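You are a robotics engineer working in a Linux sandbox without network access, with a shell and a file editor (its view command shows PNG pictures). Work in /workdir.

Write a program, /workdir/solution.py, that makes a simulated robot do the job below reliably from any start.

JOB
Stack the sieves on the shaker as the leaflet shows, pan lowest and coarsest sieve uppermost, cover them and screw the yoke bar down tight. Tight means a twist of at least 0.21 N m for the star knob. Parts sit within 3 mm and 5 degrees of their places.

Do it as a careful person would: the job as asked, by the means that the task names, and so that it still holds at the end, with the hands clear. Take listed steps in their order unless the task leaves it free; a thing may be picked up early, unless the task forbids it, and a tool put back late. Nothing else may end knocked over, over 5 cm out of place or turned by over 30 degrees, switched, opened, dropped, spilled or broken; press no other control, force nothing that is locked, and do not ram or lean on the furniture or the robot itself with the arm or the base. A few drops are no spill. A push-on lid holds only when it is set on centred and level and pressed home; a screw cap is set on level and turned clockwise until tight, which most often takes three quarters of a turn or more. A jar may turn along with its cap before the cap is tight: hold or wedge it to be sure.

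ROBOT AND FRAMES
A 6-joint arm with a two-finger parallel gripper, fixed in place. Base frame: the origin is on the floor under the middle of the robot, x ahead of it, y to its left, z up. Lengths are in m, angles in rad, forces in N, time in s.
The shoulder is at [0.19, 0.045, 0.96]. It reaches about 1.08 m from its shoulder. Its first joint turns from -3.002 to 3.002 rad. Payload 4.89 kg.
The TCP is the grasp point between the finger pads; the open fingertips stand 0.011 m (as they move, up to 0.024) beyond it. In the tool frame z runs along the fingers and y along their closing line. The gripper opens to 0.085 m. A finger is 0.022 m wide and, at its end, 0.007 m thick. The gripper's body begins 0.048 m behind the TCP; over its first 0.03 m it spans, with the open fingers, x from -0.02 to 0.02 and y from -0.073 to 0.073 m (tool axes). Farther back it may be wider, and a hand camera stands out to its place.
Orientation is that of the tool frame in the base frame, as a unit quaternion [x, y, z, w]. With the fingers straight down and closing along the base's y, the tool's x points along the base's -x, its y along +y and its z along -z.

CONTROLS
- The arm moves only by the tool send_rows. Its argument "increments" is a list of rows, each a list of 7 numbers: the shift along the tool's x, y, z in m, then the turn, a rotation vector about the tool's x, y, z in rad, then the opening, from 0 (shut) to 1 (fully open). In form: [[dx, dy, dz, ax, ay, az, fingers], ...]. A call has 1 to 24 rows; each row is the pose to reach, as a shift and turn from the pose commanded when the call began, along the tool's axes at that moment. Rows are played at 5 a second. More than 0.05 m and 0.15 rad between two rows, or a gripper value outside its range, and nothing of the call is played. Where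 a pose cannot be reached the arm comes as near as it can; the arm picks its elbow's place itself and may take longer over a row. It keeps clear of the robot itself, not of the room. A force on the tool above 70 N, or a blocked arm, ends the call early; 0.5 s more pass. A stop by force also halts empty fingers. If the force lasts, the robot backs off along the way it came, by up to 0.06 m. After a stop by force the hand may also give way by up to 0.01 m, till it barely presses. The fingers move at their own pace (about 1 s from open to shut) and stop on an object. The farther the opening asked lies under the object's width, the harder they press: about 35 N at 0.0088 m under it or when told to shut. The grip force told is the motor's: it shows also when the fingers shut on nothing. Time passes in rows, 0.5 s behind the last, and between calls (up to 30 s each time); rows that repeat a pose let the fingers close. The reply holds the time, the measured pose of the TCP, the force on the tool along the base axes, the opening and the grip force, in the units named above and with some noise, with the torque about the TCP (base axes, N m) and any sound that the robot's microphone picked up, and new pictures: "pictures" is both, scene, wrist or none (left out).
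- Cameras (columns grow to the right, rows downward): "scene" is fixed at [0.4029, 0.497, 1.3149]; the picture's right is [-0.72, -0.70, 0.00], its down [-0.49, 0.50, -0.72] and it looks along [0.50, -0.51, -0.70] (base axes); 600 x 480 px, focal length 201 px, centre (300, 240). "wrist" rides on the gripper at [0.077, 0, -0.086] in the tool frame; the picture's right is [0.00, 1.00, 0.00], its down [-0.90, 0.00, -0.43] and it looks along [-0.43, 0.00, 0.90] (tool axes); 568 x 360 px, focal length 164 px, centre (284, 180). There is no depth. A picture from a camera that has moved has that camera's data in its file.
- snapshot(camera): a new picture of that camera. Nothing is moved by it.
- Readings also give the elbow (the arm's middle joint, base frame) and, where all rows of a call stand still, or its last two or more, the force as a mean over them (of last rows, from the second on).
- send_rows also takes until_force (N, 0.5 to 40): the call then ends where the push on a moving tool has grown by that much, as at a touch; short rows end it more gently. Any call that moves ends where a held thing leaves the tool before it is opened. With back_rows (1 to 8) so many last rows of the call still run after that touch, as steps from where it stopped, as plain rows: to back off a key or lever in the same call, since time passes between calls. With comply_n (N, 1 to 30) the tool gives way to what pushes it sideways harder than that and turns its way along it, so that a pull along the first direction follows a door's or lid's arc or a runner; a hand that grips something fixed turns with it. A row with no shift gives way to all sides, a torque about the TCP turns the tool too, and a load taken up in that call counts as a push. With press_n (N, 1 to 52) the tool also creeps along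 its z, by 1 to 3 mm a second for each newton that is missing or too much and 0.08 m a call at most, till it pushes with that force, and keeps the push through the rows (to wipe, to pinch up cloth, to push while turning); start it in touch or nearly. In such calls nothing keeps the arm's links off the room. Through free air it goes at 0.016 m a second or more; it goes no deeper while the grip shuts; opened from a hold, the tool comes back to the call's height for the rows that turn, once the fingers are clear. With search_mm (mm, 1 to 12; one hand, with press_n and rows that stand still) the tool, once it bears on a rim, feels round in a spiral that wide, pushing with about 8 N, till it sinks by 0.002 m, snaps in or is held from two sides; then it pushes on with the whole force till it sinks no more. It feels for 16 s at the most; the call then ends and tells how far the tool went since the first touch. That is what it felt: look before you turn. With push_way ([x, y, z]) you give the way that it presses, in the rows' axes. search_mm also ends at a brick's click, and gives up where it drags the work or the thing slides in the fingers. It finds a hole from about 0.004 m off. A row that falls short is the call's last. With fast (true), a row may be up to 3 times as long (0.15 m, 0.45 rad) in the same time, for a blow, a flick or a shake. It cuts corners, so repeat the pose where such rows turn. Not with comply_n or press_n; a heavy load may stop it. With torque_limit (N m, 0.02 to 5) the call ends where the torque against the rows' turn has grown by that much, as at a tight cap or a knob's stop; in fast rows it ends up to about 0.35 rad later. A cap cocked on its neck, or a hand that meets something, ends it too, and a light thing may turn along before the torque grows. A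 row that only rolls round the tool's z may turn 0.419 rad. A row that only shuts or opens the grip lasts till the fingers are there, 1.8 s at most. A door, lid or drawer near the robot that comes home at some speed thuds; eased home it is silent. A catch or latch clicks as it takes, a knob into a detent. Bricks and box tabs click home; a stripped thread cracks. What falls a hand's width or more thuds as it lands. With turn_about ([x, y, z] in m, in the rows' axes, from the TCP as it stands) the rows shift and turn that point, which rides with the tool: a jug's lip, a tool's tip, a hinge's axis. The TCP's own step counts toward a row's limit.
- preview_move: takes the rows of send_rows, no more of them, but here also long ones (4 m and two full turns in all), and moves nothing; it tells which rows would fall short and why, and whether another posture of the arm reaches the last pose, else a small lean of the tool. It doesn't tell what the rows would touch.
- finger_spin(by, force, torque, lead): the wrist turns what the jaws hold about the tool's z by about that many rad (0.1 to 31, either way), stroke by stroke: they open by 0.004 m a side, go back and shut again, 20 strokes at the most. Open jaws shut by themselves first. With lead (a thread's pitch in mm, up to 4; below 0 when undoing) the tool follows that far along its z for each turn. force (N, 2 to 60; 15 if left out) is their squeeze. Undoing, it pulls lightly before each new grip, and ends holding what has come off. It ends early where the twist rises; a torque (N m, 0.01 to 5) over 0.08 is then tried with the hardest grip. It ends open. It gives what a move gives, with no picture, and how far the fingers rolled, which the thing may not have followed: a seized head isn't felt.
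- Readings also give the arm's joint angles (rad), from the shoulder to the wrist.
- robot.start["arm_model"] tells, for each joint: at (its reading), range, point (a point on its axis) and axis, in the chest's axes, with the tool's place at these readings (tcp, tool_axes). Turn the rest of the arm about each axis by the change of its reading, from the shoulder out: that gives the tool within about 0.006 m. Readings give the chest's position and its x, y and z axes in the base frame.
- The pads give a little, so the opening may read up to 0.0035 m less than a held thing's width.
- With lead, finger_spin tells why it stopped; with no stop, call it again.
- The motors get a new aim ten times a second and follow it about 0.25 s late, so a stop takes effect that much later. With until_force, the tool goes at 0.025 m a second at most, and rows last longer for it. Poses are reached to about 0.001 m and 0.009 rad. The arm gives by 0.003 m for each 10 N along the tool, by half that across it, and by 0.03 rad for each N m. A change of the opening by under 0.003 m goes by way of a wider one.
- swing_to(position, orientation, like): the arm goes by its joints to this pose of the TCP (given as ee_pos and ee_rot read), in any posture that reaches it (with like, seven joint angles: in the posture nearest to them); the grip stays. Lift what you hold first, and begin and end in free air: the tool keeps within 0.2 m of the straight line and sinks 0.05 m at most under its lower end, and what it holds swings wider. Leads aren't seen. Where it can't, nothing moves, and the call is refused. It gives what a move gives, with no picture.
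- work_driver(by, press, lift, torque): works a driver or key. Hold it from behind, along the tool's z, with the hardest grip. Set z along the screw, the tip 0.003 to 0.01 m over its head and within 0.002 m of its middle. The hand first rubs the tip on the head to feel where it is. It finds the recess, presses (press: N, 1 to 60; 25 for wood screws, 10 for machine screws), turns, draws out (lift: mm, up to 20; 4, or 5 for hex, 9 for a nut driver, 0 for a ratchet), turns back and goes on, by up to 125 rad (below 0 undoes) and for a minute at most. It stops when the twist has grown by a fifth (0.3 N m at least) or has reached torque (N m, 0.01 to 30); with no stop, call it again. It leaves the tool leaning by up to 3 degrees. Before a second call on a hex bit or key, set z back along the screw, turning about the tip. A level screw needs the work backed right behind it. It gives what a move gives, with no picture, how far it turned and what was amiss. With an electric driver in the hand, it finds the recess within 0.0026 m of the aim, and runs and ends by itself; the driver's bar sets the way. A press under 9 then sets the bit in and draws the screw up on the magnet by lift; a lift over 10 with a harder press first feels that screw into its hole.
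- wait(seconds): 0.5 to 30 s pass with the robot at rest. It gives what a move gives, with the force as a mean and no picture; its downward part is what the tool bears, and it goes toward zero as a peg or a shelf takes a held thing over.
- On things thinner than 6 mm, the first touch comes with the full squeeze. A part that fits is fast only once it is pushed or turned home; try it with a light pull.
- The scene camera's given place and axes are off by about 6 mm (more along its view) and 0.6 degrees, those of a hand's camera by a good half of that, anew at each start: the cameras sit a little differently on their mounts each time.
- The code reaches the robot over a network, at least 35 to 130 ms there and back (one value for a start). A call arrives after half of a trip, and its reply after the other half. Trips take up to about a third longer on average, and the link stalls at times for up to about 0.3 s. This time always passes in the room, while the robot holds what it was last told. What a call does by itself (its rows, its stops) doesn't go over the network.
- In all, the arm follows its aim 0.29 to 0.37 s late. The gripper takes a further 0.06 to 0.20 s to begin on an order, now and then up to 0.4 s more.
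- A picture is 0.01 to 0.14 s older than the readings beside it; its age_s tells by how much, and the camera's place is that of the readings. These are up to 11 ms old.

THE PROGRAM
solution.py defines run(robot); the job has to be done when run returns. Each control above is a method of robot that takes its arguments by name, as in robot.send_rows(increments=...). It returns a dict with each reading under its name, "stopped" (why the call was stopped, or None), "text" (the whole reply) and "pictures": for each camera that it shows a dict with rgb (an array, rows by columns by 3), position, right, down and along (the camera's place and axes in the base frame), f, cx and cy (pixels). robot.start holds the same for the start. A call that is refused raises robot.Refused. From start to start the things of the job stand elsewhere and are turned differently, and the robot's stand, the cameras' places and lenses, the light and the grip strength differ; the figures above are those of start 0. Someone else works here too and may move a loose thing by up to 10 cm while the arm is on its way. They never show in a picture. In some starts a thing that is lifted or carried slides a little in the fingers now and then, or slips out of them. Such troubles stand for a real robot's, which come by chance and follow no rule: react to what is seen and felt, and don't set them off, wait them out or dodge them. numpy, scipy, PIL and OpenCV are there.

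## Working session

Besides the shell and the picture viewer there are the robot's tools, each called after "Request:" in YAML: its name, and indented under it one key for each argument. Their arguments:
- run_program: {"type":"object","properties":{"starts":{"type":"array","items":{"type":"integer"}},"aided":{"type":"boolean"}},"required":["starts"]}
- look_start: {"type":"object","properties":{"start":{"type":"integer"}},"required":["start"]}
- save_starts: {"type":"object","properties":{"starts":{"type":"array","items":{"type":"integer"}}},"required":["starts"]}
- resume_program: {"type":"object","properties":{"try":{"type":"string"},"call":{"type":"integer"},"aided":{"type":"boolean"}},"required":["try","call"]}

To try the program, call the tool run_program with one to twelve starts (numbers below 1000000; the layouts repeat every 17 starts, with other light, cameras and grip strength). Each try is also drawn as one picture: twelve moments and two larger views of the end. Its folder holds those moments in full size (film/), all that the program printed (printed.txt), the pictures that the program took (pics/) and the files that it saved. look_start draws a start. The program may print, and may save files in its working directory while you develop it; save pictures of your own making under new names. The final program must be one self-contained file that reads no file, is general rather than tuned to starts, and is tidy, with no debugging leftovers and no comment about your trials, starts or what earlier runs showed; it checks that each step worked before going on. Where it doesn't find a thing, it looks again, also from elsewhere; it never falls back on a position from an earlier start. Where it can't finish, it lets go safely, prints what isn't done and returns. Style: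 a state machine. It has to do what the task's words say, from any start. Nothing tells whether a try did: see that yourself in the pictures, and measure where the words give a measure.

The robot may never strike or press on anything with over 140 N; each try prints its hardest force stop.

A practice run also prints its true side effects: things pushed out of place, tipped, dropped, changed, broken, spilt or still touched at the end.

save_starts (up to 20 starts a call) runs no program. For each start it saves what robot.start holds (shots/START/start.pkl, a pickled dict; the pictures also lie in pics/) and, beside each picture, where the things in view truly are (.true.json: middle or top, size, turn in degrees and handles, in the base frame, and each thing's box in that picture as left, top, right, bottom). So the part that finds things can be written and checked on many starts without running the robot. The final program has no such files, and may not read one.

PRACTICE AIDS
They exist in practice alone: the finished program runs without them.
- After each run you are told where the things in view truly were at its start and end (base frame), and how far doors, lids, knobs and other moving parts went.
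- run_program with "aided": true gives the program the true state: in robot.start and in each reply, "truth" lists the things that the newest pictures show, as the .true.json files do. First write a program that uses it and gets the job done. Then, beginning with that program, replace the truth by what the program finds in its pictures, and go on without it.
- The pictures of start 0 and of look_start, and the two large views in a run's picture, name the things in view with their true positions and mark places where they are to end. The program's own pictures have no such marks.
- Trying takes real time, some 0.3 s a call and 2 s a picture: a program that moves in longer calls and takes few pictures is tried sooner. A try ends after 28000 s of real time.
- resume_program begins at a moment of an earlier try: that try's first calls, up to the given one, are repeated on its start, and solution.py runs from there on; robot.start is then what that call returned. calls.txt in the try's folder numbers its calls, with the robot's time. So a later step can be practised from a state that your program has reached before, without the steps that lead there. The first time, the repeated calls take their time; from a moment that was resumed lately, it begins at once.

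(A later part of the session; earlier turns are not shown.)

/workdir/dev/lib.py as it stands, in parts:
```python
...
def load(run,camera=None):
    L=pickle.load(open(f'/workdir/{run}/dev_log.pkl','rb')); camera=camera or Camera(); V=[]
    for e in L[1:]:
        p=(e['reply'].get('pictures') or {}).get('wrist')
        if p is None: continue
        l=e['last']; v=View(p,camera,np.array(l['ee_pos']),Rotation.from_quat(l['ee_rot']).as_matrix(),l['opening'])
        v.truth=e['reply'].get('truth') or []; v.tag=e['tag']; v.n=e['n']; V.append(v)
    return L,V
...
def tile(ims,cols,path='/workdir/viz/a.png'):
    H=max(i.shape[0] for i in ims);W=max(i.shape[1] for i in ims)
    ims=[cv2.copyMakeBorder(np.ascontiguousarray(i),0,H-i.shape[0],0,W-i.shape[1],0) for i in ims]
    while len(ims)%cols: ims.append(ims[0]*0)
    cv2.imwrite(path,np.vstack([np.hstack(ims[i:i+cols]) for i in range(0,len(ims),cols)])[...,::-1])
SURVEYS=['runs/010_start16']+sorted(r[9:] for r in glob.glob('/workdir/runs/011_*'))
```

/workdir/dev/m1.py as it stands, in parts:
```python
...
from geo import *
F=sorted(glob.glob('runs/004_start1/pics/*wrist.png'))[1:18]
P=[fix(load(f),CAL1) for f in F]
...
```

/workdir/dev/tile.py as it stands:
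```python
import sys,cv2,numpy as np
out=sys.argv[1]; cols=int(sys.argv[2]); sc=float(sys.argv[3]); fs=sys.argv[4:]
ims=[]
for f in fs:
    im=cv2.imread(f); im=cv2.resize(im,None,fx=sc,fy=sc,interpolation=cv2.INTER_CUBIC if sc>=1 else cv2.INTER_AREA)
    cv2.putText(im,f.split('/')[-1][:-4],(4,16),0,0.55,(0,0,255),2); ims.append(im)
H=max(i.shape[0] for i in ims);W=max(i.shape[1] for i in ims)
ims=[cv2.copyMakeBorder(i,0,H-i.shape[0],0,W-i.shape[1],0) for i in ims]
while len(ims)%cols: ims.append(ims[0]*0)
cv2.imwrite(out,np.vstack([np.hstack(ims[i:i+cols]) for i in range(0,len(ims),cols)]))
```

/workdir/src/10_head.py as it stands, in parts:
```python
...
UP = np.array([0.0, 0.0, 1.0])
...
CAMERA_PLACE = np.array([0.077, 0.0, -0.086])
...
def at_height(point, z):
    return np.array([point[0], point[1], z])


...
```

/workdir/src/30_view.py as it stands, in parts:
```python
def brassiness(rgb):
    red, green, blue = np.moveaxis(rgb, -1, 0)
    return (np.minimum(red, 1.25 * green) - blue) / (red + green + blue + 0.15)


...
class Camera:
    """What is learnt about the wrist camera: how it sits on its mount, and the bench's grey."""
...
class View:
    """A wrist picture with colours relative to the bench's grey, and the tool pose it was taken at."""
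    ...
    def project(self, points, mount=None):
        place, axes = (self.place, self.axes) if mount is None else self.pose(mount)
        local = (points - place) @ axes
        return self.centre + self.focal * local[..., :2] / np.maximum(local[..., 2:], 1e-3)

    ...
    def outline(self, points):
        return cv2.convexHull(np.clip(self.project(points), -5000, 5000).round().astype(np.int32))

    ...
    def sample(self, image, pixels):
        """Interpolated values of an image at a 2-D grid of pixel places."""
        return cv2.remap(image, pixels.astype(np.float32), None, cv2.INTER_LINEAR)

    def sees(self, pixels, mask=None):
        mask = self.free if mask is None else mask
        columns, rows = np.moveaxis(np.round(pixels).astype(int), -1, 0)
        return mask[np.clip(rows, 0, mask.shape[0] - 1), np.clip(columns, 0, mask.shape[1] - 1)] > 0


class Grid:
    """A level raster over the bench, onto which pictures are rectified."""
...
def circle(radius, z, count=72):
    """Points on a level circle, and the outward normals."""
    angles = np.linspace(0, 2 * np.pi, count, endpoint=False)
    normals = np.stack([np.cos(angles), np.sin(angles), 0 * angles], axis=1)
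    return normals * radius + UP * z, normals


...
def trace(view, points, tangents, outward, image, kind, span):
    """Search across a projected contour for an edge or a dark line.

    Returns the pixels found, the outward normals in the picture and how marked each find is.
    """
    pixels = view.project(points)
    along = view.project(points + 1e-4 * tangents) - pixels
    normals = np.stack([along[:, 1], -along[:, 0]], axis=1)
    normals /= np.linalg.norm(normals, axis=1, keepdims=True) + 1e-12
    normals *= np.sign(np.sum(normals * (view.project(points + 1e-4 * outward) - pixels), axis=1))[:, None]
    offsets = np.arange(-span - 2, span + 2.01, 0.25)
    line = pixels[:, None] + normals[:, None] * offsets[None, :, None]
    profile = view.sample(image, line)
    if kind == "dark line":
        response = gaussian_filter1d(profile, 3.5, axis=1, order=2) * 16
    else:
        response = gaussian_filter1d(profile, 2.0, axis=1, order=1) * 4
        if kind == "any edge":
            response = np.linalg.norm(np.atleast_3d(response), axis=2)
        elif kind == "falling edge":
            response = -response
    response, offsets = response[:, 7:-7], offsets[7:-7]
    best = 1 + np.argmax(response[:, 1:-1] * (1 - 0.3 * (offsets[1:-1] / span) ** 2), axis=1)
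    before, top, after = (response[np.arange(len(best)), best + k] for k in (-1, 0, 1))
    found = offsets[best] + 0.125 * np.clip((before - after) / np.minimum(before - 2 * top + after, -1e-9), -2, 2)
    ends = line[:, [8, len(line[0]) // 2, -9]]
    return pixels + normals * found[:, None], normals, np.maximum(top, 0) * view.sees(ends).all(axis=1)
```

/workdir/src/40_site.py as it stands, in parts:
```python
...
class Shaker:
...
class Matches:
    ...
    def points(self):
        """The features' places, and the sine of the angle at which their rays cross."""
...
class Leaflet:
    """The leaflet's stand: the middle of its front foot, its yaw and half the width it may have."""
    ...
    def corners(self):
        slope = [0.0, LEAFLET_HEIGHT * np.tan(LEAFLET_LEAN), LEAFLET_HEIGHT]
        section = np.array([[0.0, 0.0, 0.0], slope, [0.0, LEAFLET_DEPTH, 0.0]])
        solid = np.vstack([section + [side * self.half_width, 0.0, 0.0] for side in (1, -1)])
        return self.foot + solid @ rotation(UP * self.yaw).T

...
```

```bash
cd /workdir && cat >> dev/lib.py <<'E'
def loadcal(run):
    c=pickle.load(open('/workdir/dev/cal.pkl','rb'))[run]
    cam=Camera(); cam.mount=c[0]; L,V=load(run,cam)
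    return L,V,Shaker(*c[1:3]),Leaflet(*c[3:6])
def u8(x,s=130): return np.clip(x*s,0,255).astype(np.uint8)
E
cat > /tmp/a.py <<'E'
exec(open('/workdir/dev/lib.py').read())
ims=[]
for run in SURVEYS[:6]:
    L,V,sh,lf=loadcal(run)
    g=Grid(sh.centre,0.6,0.002); z=.758
    P=g.points(z); acc=0; W=0
    for v in V:
        m=v.free.copy(); cv2.fillConvexPoly(m,v.outline(lf.corners()),0)
        px=v.project(P); d=P-v.place; w=v.sees(px,m)*(-d[...,2]/np.linalg.norm(d,axis=-1))**3/np.sum(d*d,-1)
        acc=acc+v.sample(v.rgb,px)*w[...,None]; W=W+w
    ims.append(u8(acc/(W[...,None]+1e-6)))
tile(ims,3)
E
python3 /tmp/a.py
```

```text
(no output)
```

View /workdir/viz/a.png

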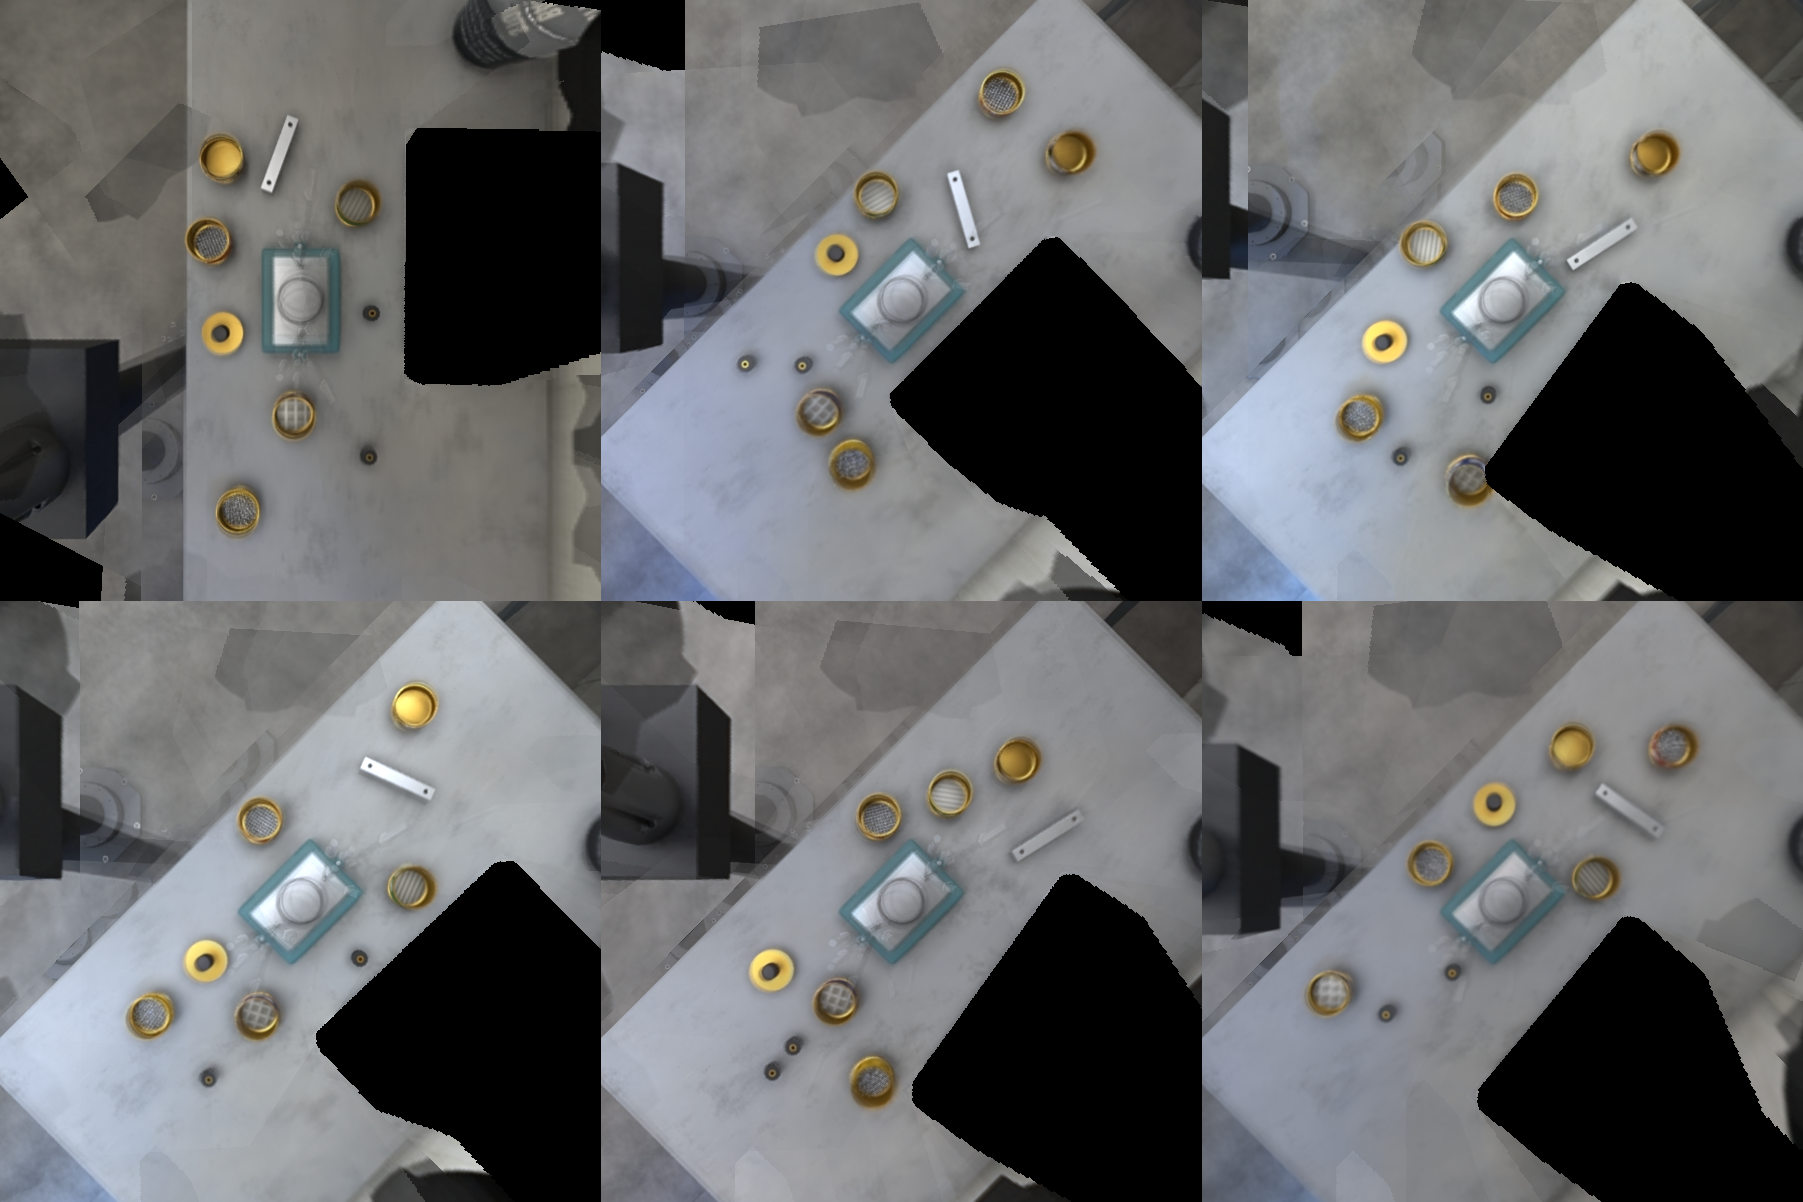

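```bash
cd /workdir && ls runs/004_start1/pics/*.png | wc -l; ls runs/005_start1/pics/*.png runs/007_start1/pics/*.png runs/008_start1/pics/*.png | tr '\n' ' ' | sed 's#runs/##g; s#_start1/pics##g'; python3 dev/tile.py viz/a.png 3 1.1 $(ls runs/004_start1/pics/*wrist.png | head -12)
```

```text
22
005/000_scene.png 005/000_wrist.png 005/002_scene.png 005/004_wrist.png 005/010_wrist.png 005/012_wrist.png 005/021_scene.png 005/021_wrist.png 005/025_wrist.png 005/028_scene.png 005/030_wrist.png 005/037_wrist.png 005/038_wrist.png 005/047_scene.png 005/047_wrist.png 005/052_wrist.png 005/054_scene.png 005/056_wrist.png 005/063_wrist.png 005/064_wrist.png 005/073_scene.png 005/073_wrist.png 005/077_wrist.png 005/080_scene.png 005/082_wrist.png 005/088_wrist.png 005/090_wrist.png 005/098_scene.png 005/098_wrist.png 005/102_wrist.png 005/105_scene.png 005/107_wrist.png 005/113_wrist.png 005/114_wrist.png 005/123_scene.png 005/123_wrist.png 005/127_wrist.png 007/136_scene.png 007/137_wrist.png 007/139_wrist.png 007/143_wrist.png 007/155_scene.png 007/156_wrist.png 007/160_scene.png 007/161_wrist.png 007/163_scene.png 007/164_wrist.png 007/166_wrist.png 007/175_wrist.png 007/186_scene.png 007/187_wrist.png 007/190_scene.png 007/191_wrist.png 007/193_scene.png 007/194_wrist.png 008/197_wrist.png 008/200_scene.png 008/201_wrist.png 008/204_wrist.png 008/207_wrist.png 008/215_scene.png 008/216_wrist.png 008/218_scene.png 008/219_wrist.png 008/222_scene.png 008/223_wrist.png 008/225_wrist.png 008/227_wrist.png 008/236_wrist.png 008/246_scene.png 008/247_wrist.png 008/249_scene.png 008/250_wrist.png 008/253_scene.png 008/254_wrist.png 008/257_scene.png 008/258_wrist.png 008/261_scene.png 008/262_wrist.png 008/264_wrist.png 008/265_scene.png 008/266_wrist.png 
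```

View /workdir/viz/a.png

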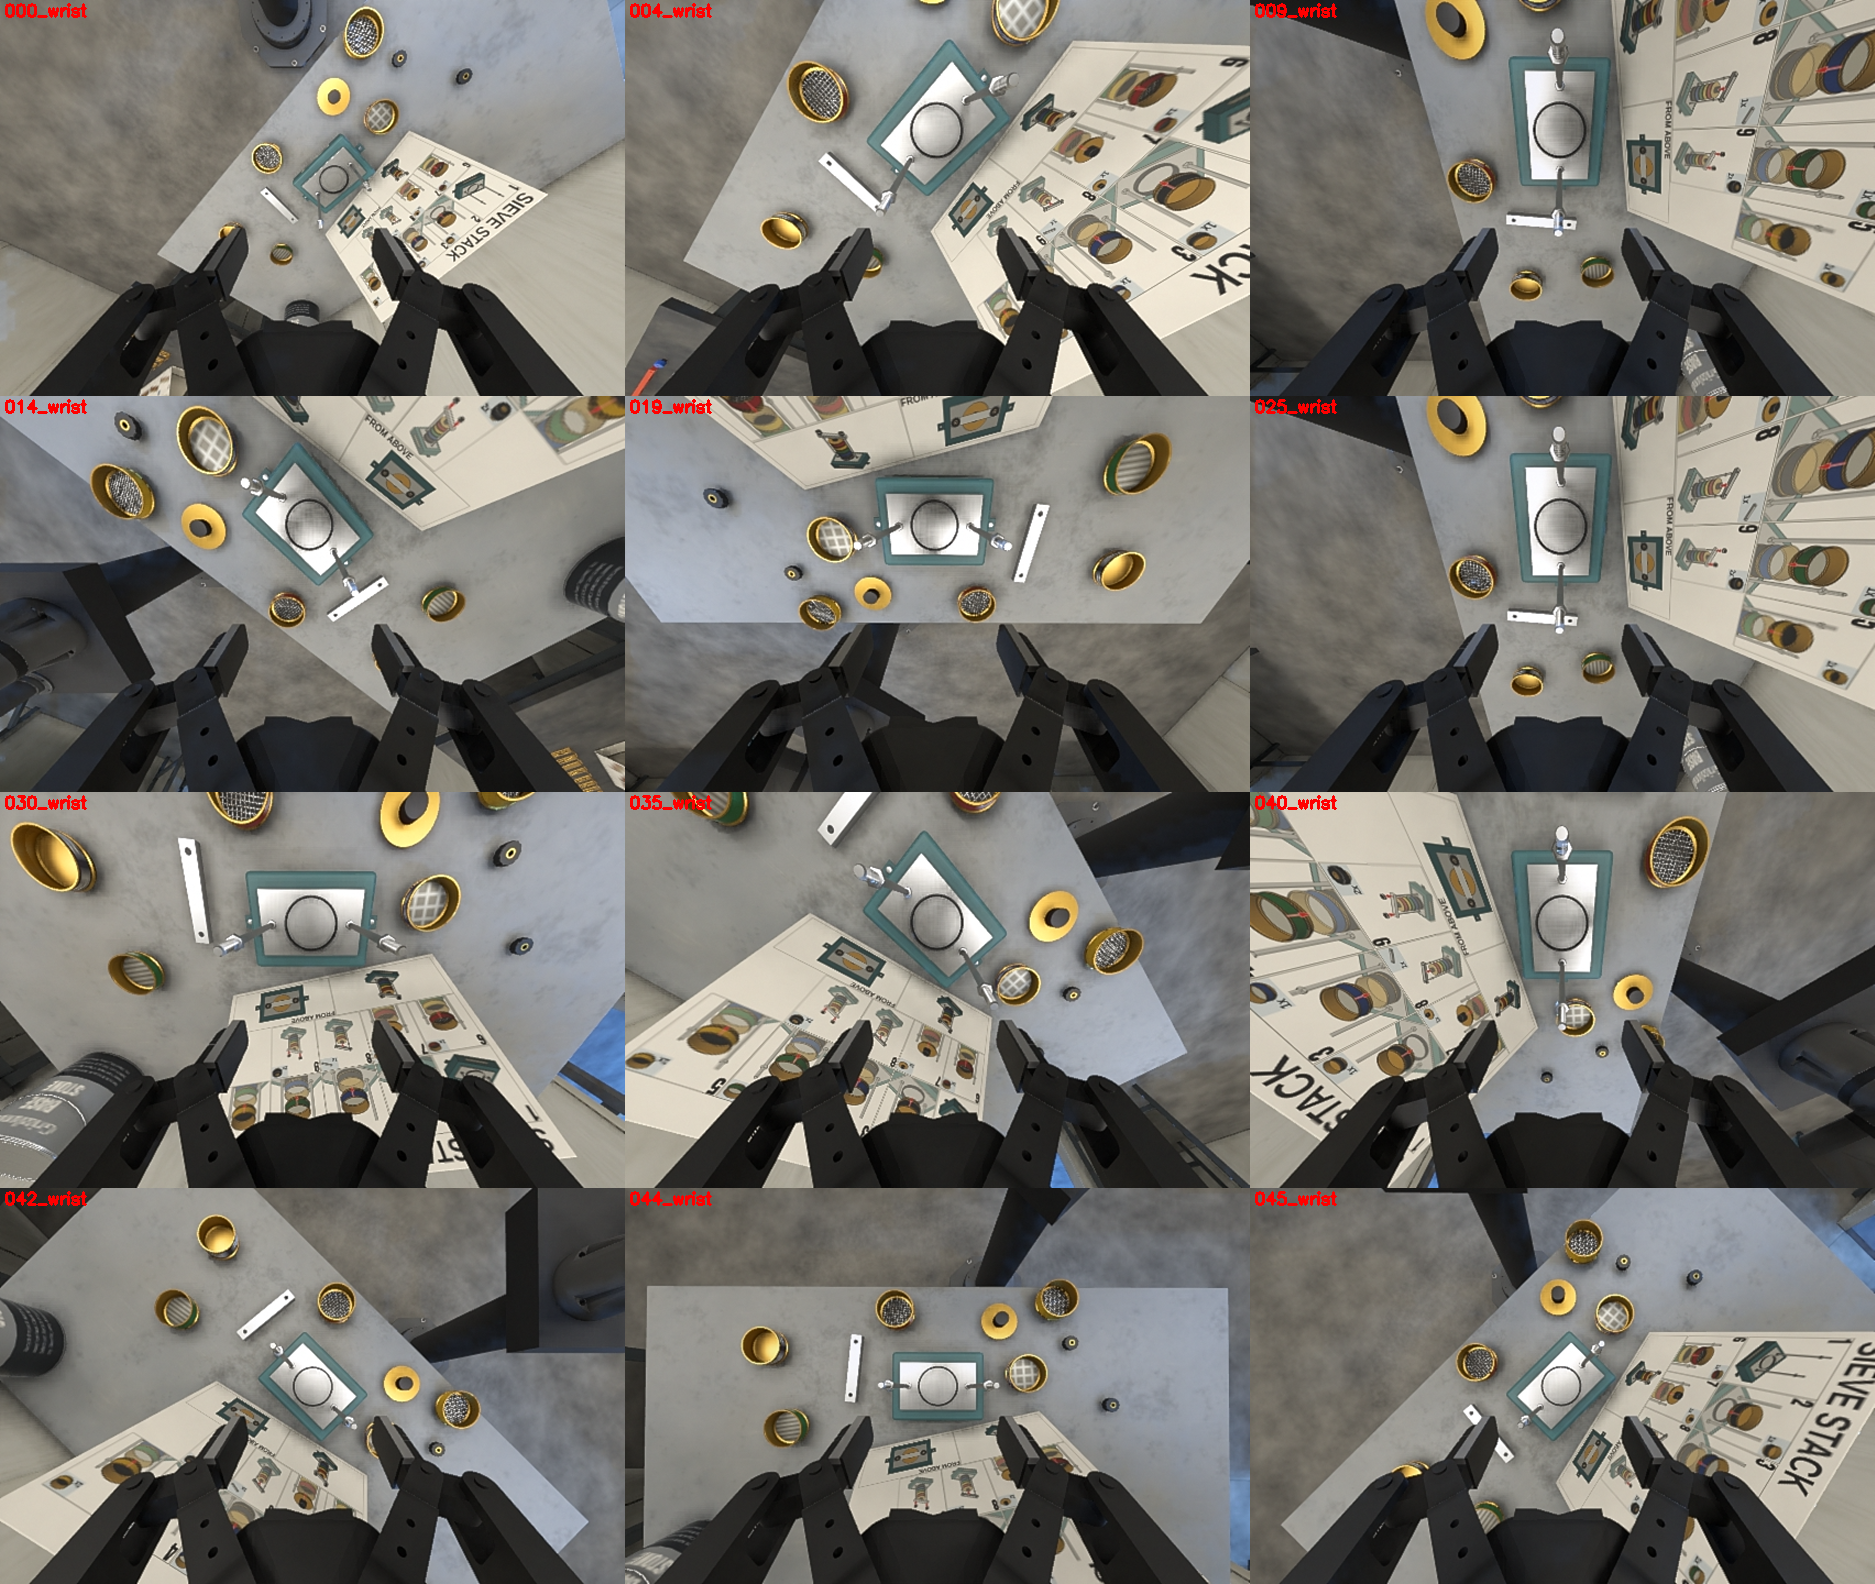

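```bash
cd /workdir && cat > /tmp/a.py <<'E'
import cv2,numpy as np
fs="005/030 005/037 005/047 005/052 005/123 005/127 007/137 007/143 007/156 007/161 007/164 007/175 007/187 007/191 007/194 008/197 008/204 008/216 008/219 008/266".split()
ims=[]
for f in fs:
    im=cv2.imread(f"runs/{f[:3]}_start1/pics/{f[4:]}_wrist.png")[40:300,124:444]
    im=cv2.resize(im,None,fx=1.2,fy=1.2,interpolation=cv2.INTER_CUBIC); cv2.putText(im,f,(4,16),0,.5,(0,0,255),2); ims.append(im)
cv2.imwrite('viz/a.png',np.vstack([np.hstack(ims[i:i+5]) for i in range(0,20,5)]))
E
python3 /tmp/a.py
```

```text
(no output)
```

View /workdir/viz/a.png

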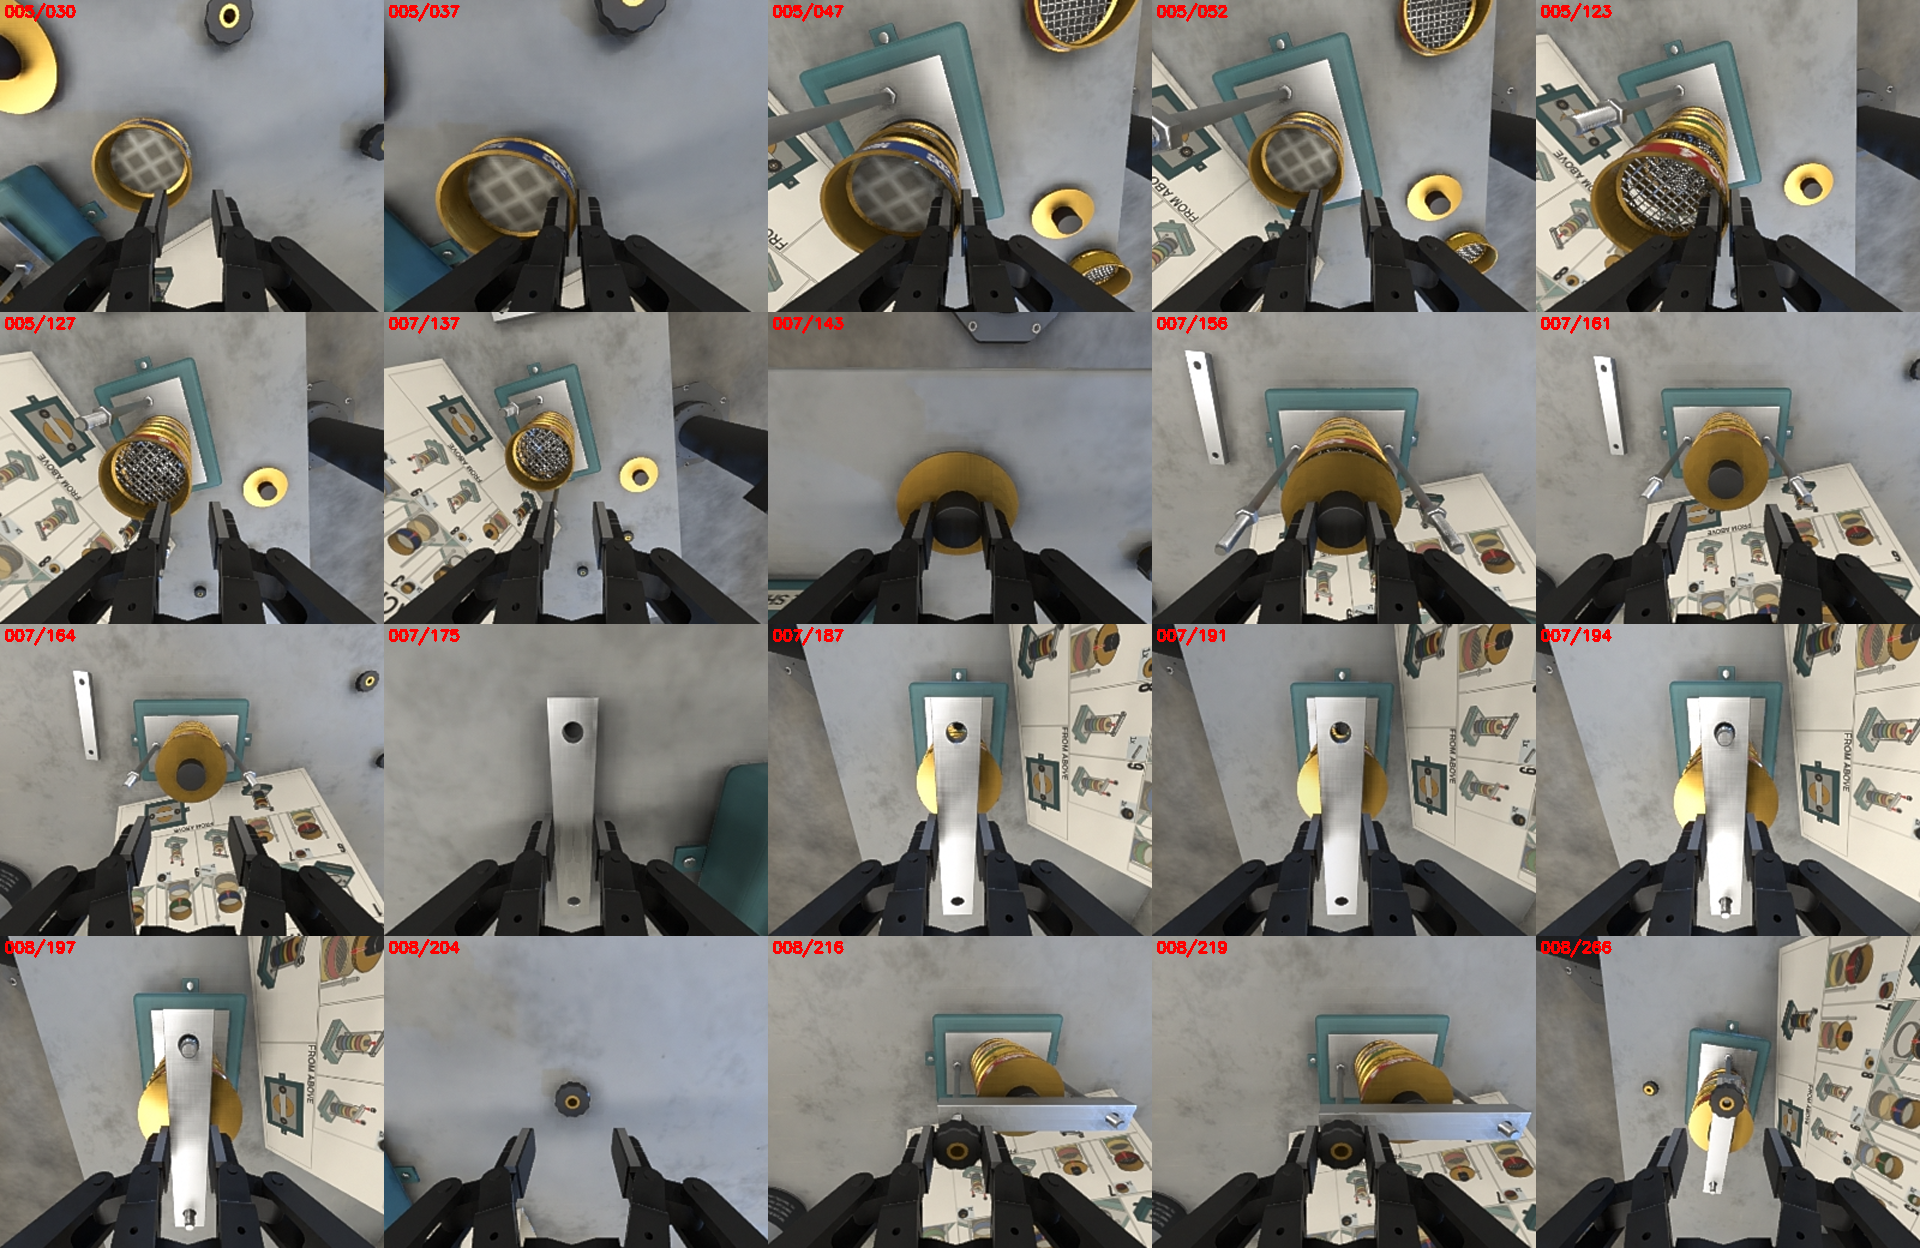

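```bash
cd /workdir && cat > /tmp/a.py <<'E'
import cv2,numpy as np
fs=[("005/037",(150,140)),("005/123",(150,140)),("005/012",(150,140)),("005/030",(160,110))]
ims=[]
for f,(x,y) in fs:
    im=cv2.imread(f"runs/{f[:3]}_start1/pics/{f[4:]}_wrist.png")[y:y+125,x:x+155]
    im=cv2.resize(im,None,fx=5.5,fy=5.5,interpolation=cv2.INTER_CUBIC); cv2.putText(im,f,(4,16),0,.5,(0,0,255),2); ims.append(im)
cv2.imwrite('viz/a.png',np.vstack([np.hstack(ims[i:i+2]) for i in range(0,4,2)]))
E
python3 /tmp/a.py
```

```text
(no output)
```

View /workdir/viz/a.png

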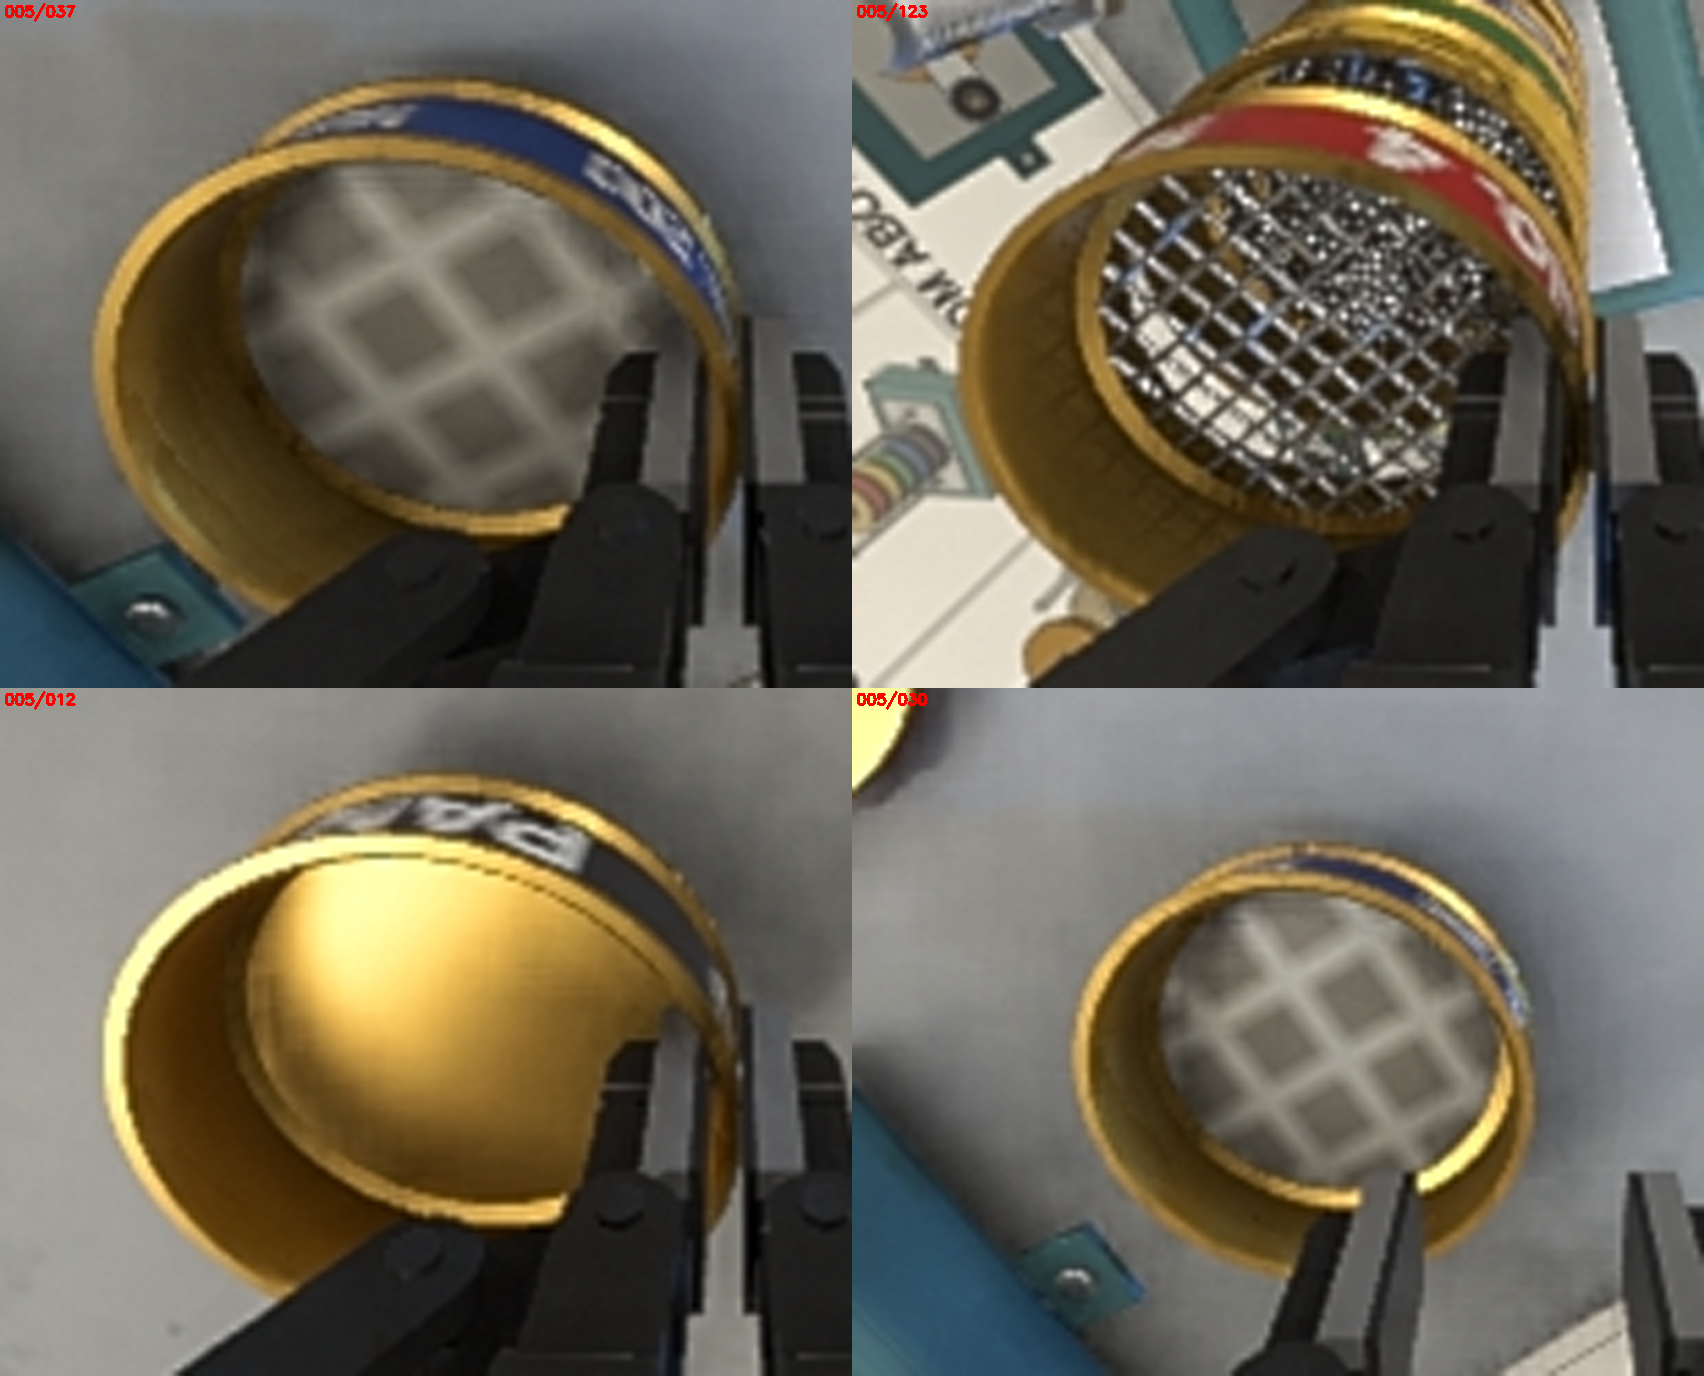

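```bash
cd /workdir && cat >> dev/lib.py <<'E'
import json
def oldview(f,opening,cam=None):
    p=json.load(open(f'/workdir/runs/{f[:3]}_start1/pics/{f[4:]}_wrist.json')); p['rgb']=cv2.imread(f'/workdir/runs/{f[:3]}_start1/pics/{f[4:]}_wrist.png')[:,:,::-1].copy()
    cam=Camera(); cam.mount=np.array([0.0008,0.0006,-0.0015,0.0059,0.005,0.0017]); cam.grey=np.array([140.,140,142])
    C=np.stack([p['right'],p['down'],p['along']],1); Ct=np.array([[0,1,0],[-.903,0,-.43],[-.43,0,.903]]).T
    A=Rotation.from_matrix(C@Ct.T).as_matrix()
    return View(p,cam,np.array(p['position'])-A@CAMERA_PLACE,A,opening)
E
cat > /tmp/a.py <<'E'
exec(open('/workdir/dev/lib.py').read())
ims=[]
for f,op,side in (("005/037",.0047,1),("005/012",.0047,1),("005/064",.0047,1),("005/114",.0047,1),("007/143",.0315,0),("008/207",.0315,0)):
    v=oldview(f,op); c=at_height(v.tool_place-v.tool_axes[:,1]*.04*side,0)
    R,z={'007':(.042,.748),'008':(.007,.758)}.get(f[:3],(.042,.773))
    pts,n=circle(R,z,120); st=np.r_[c[:2],R]
    for span in (5,3,1.5):
        px,nn,s=trace(v,n*st[2]+[st[0],st[1],z],np.cross(UP,n),n,np.sqrt(v.rgb) if 0 else brassiness(v.rgb),'falling edge',span); g=s>.02
        st=least_squares(lambda q:np.sum((v.project(n*q[2]+[q[0],q[1],z])-px)*nn,1)[g],st,loss='cauchy',f_scale=.3,x_scale=.001).x
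    print(f,v.tool_place,st,g.sum(),(np.r_[st[:2],0]-at_height(v.tool_place,0))@v.tool_axes)
    c=np.r_[st[:2],0]; a0=np.arctan2(*(v.place-c)[1::-1]); a=a0+np.linspace(-np.pi,np.pi,360); N=np.stack([np.cos(a),np.sin(a),0*a],1)
    r=np.arange(0.0,0.05,.0001) if f[:3]!='005' else np.arange(0.025,0.05,.0001)
    A=v.sample(v.rgb,v.project(c+N[None]*r[:,None,None]+UP*z))
    zz=np.arange(.78,.735,-.0002); B=v.sample(v.rgb,v.project(c+N[None]*(.042 if f[:3]=='005' else .016)+UP*zz[:,None,None]))
    A=u8(A);B=u8(B)
    for k in range(0,len(r),50): A[k,::6]=(255,0,255); cv2.putText(A,f'{r[k]*1e3:.0f}',(0,k+10),0,.35,(255,0,0))
    for k in range(0,len(zz),25): B[k,::6]=(255,0,255); cv2.putText(B,f'{(zz[k]-.74)*1e3:.0f}',(0,k+10),0,.35,(255,0,0))
    ims.append(np.vstack([A,B]))
tile([cv2.resize(i,None,fx=.85,fy=1.4) for i in ims],6)
E
python3 /tmp/a.py
```

```text
005/037 [0.4592 0.3696 0.7792] [0.4702 0.3324 0.0416] 64 [ 0.0023 -0.0386  0.0001]
005/012 [ 0.8495 -0.0909  0.8005] [ 0.8449 -0.128   0.0388] 48 [ 0.0046 -0.0371 -0.0001]
005/064 [0.946  0.0778 0.7981] [0.9476 0.0411 0.0387] 55 [ 0.0061 -0.0362 -0.    ]
005/114 [0.5823 0.0615 0.7992] [0.5782 0.0245 0.0394] 58 [ 0.0042 -0.037  -0.0002]
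007/143 [0.4252 0.2043 0.7766] [0.4259 0.2045 0.0424] 86 [-0.0006 -0.0003  0.    ]
008/207 [0.3454 0.3566 0.7657] [0.345  0.356  0.0074] 120 [ 0.0007 -0.0001 -0.    ]
```

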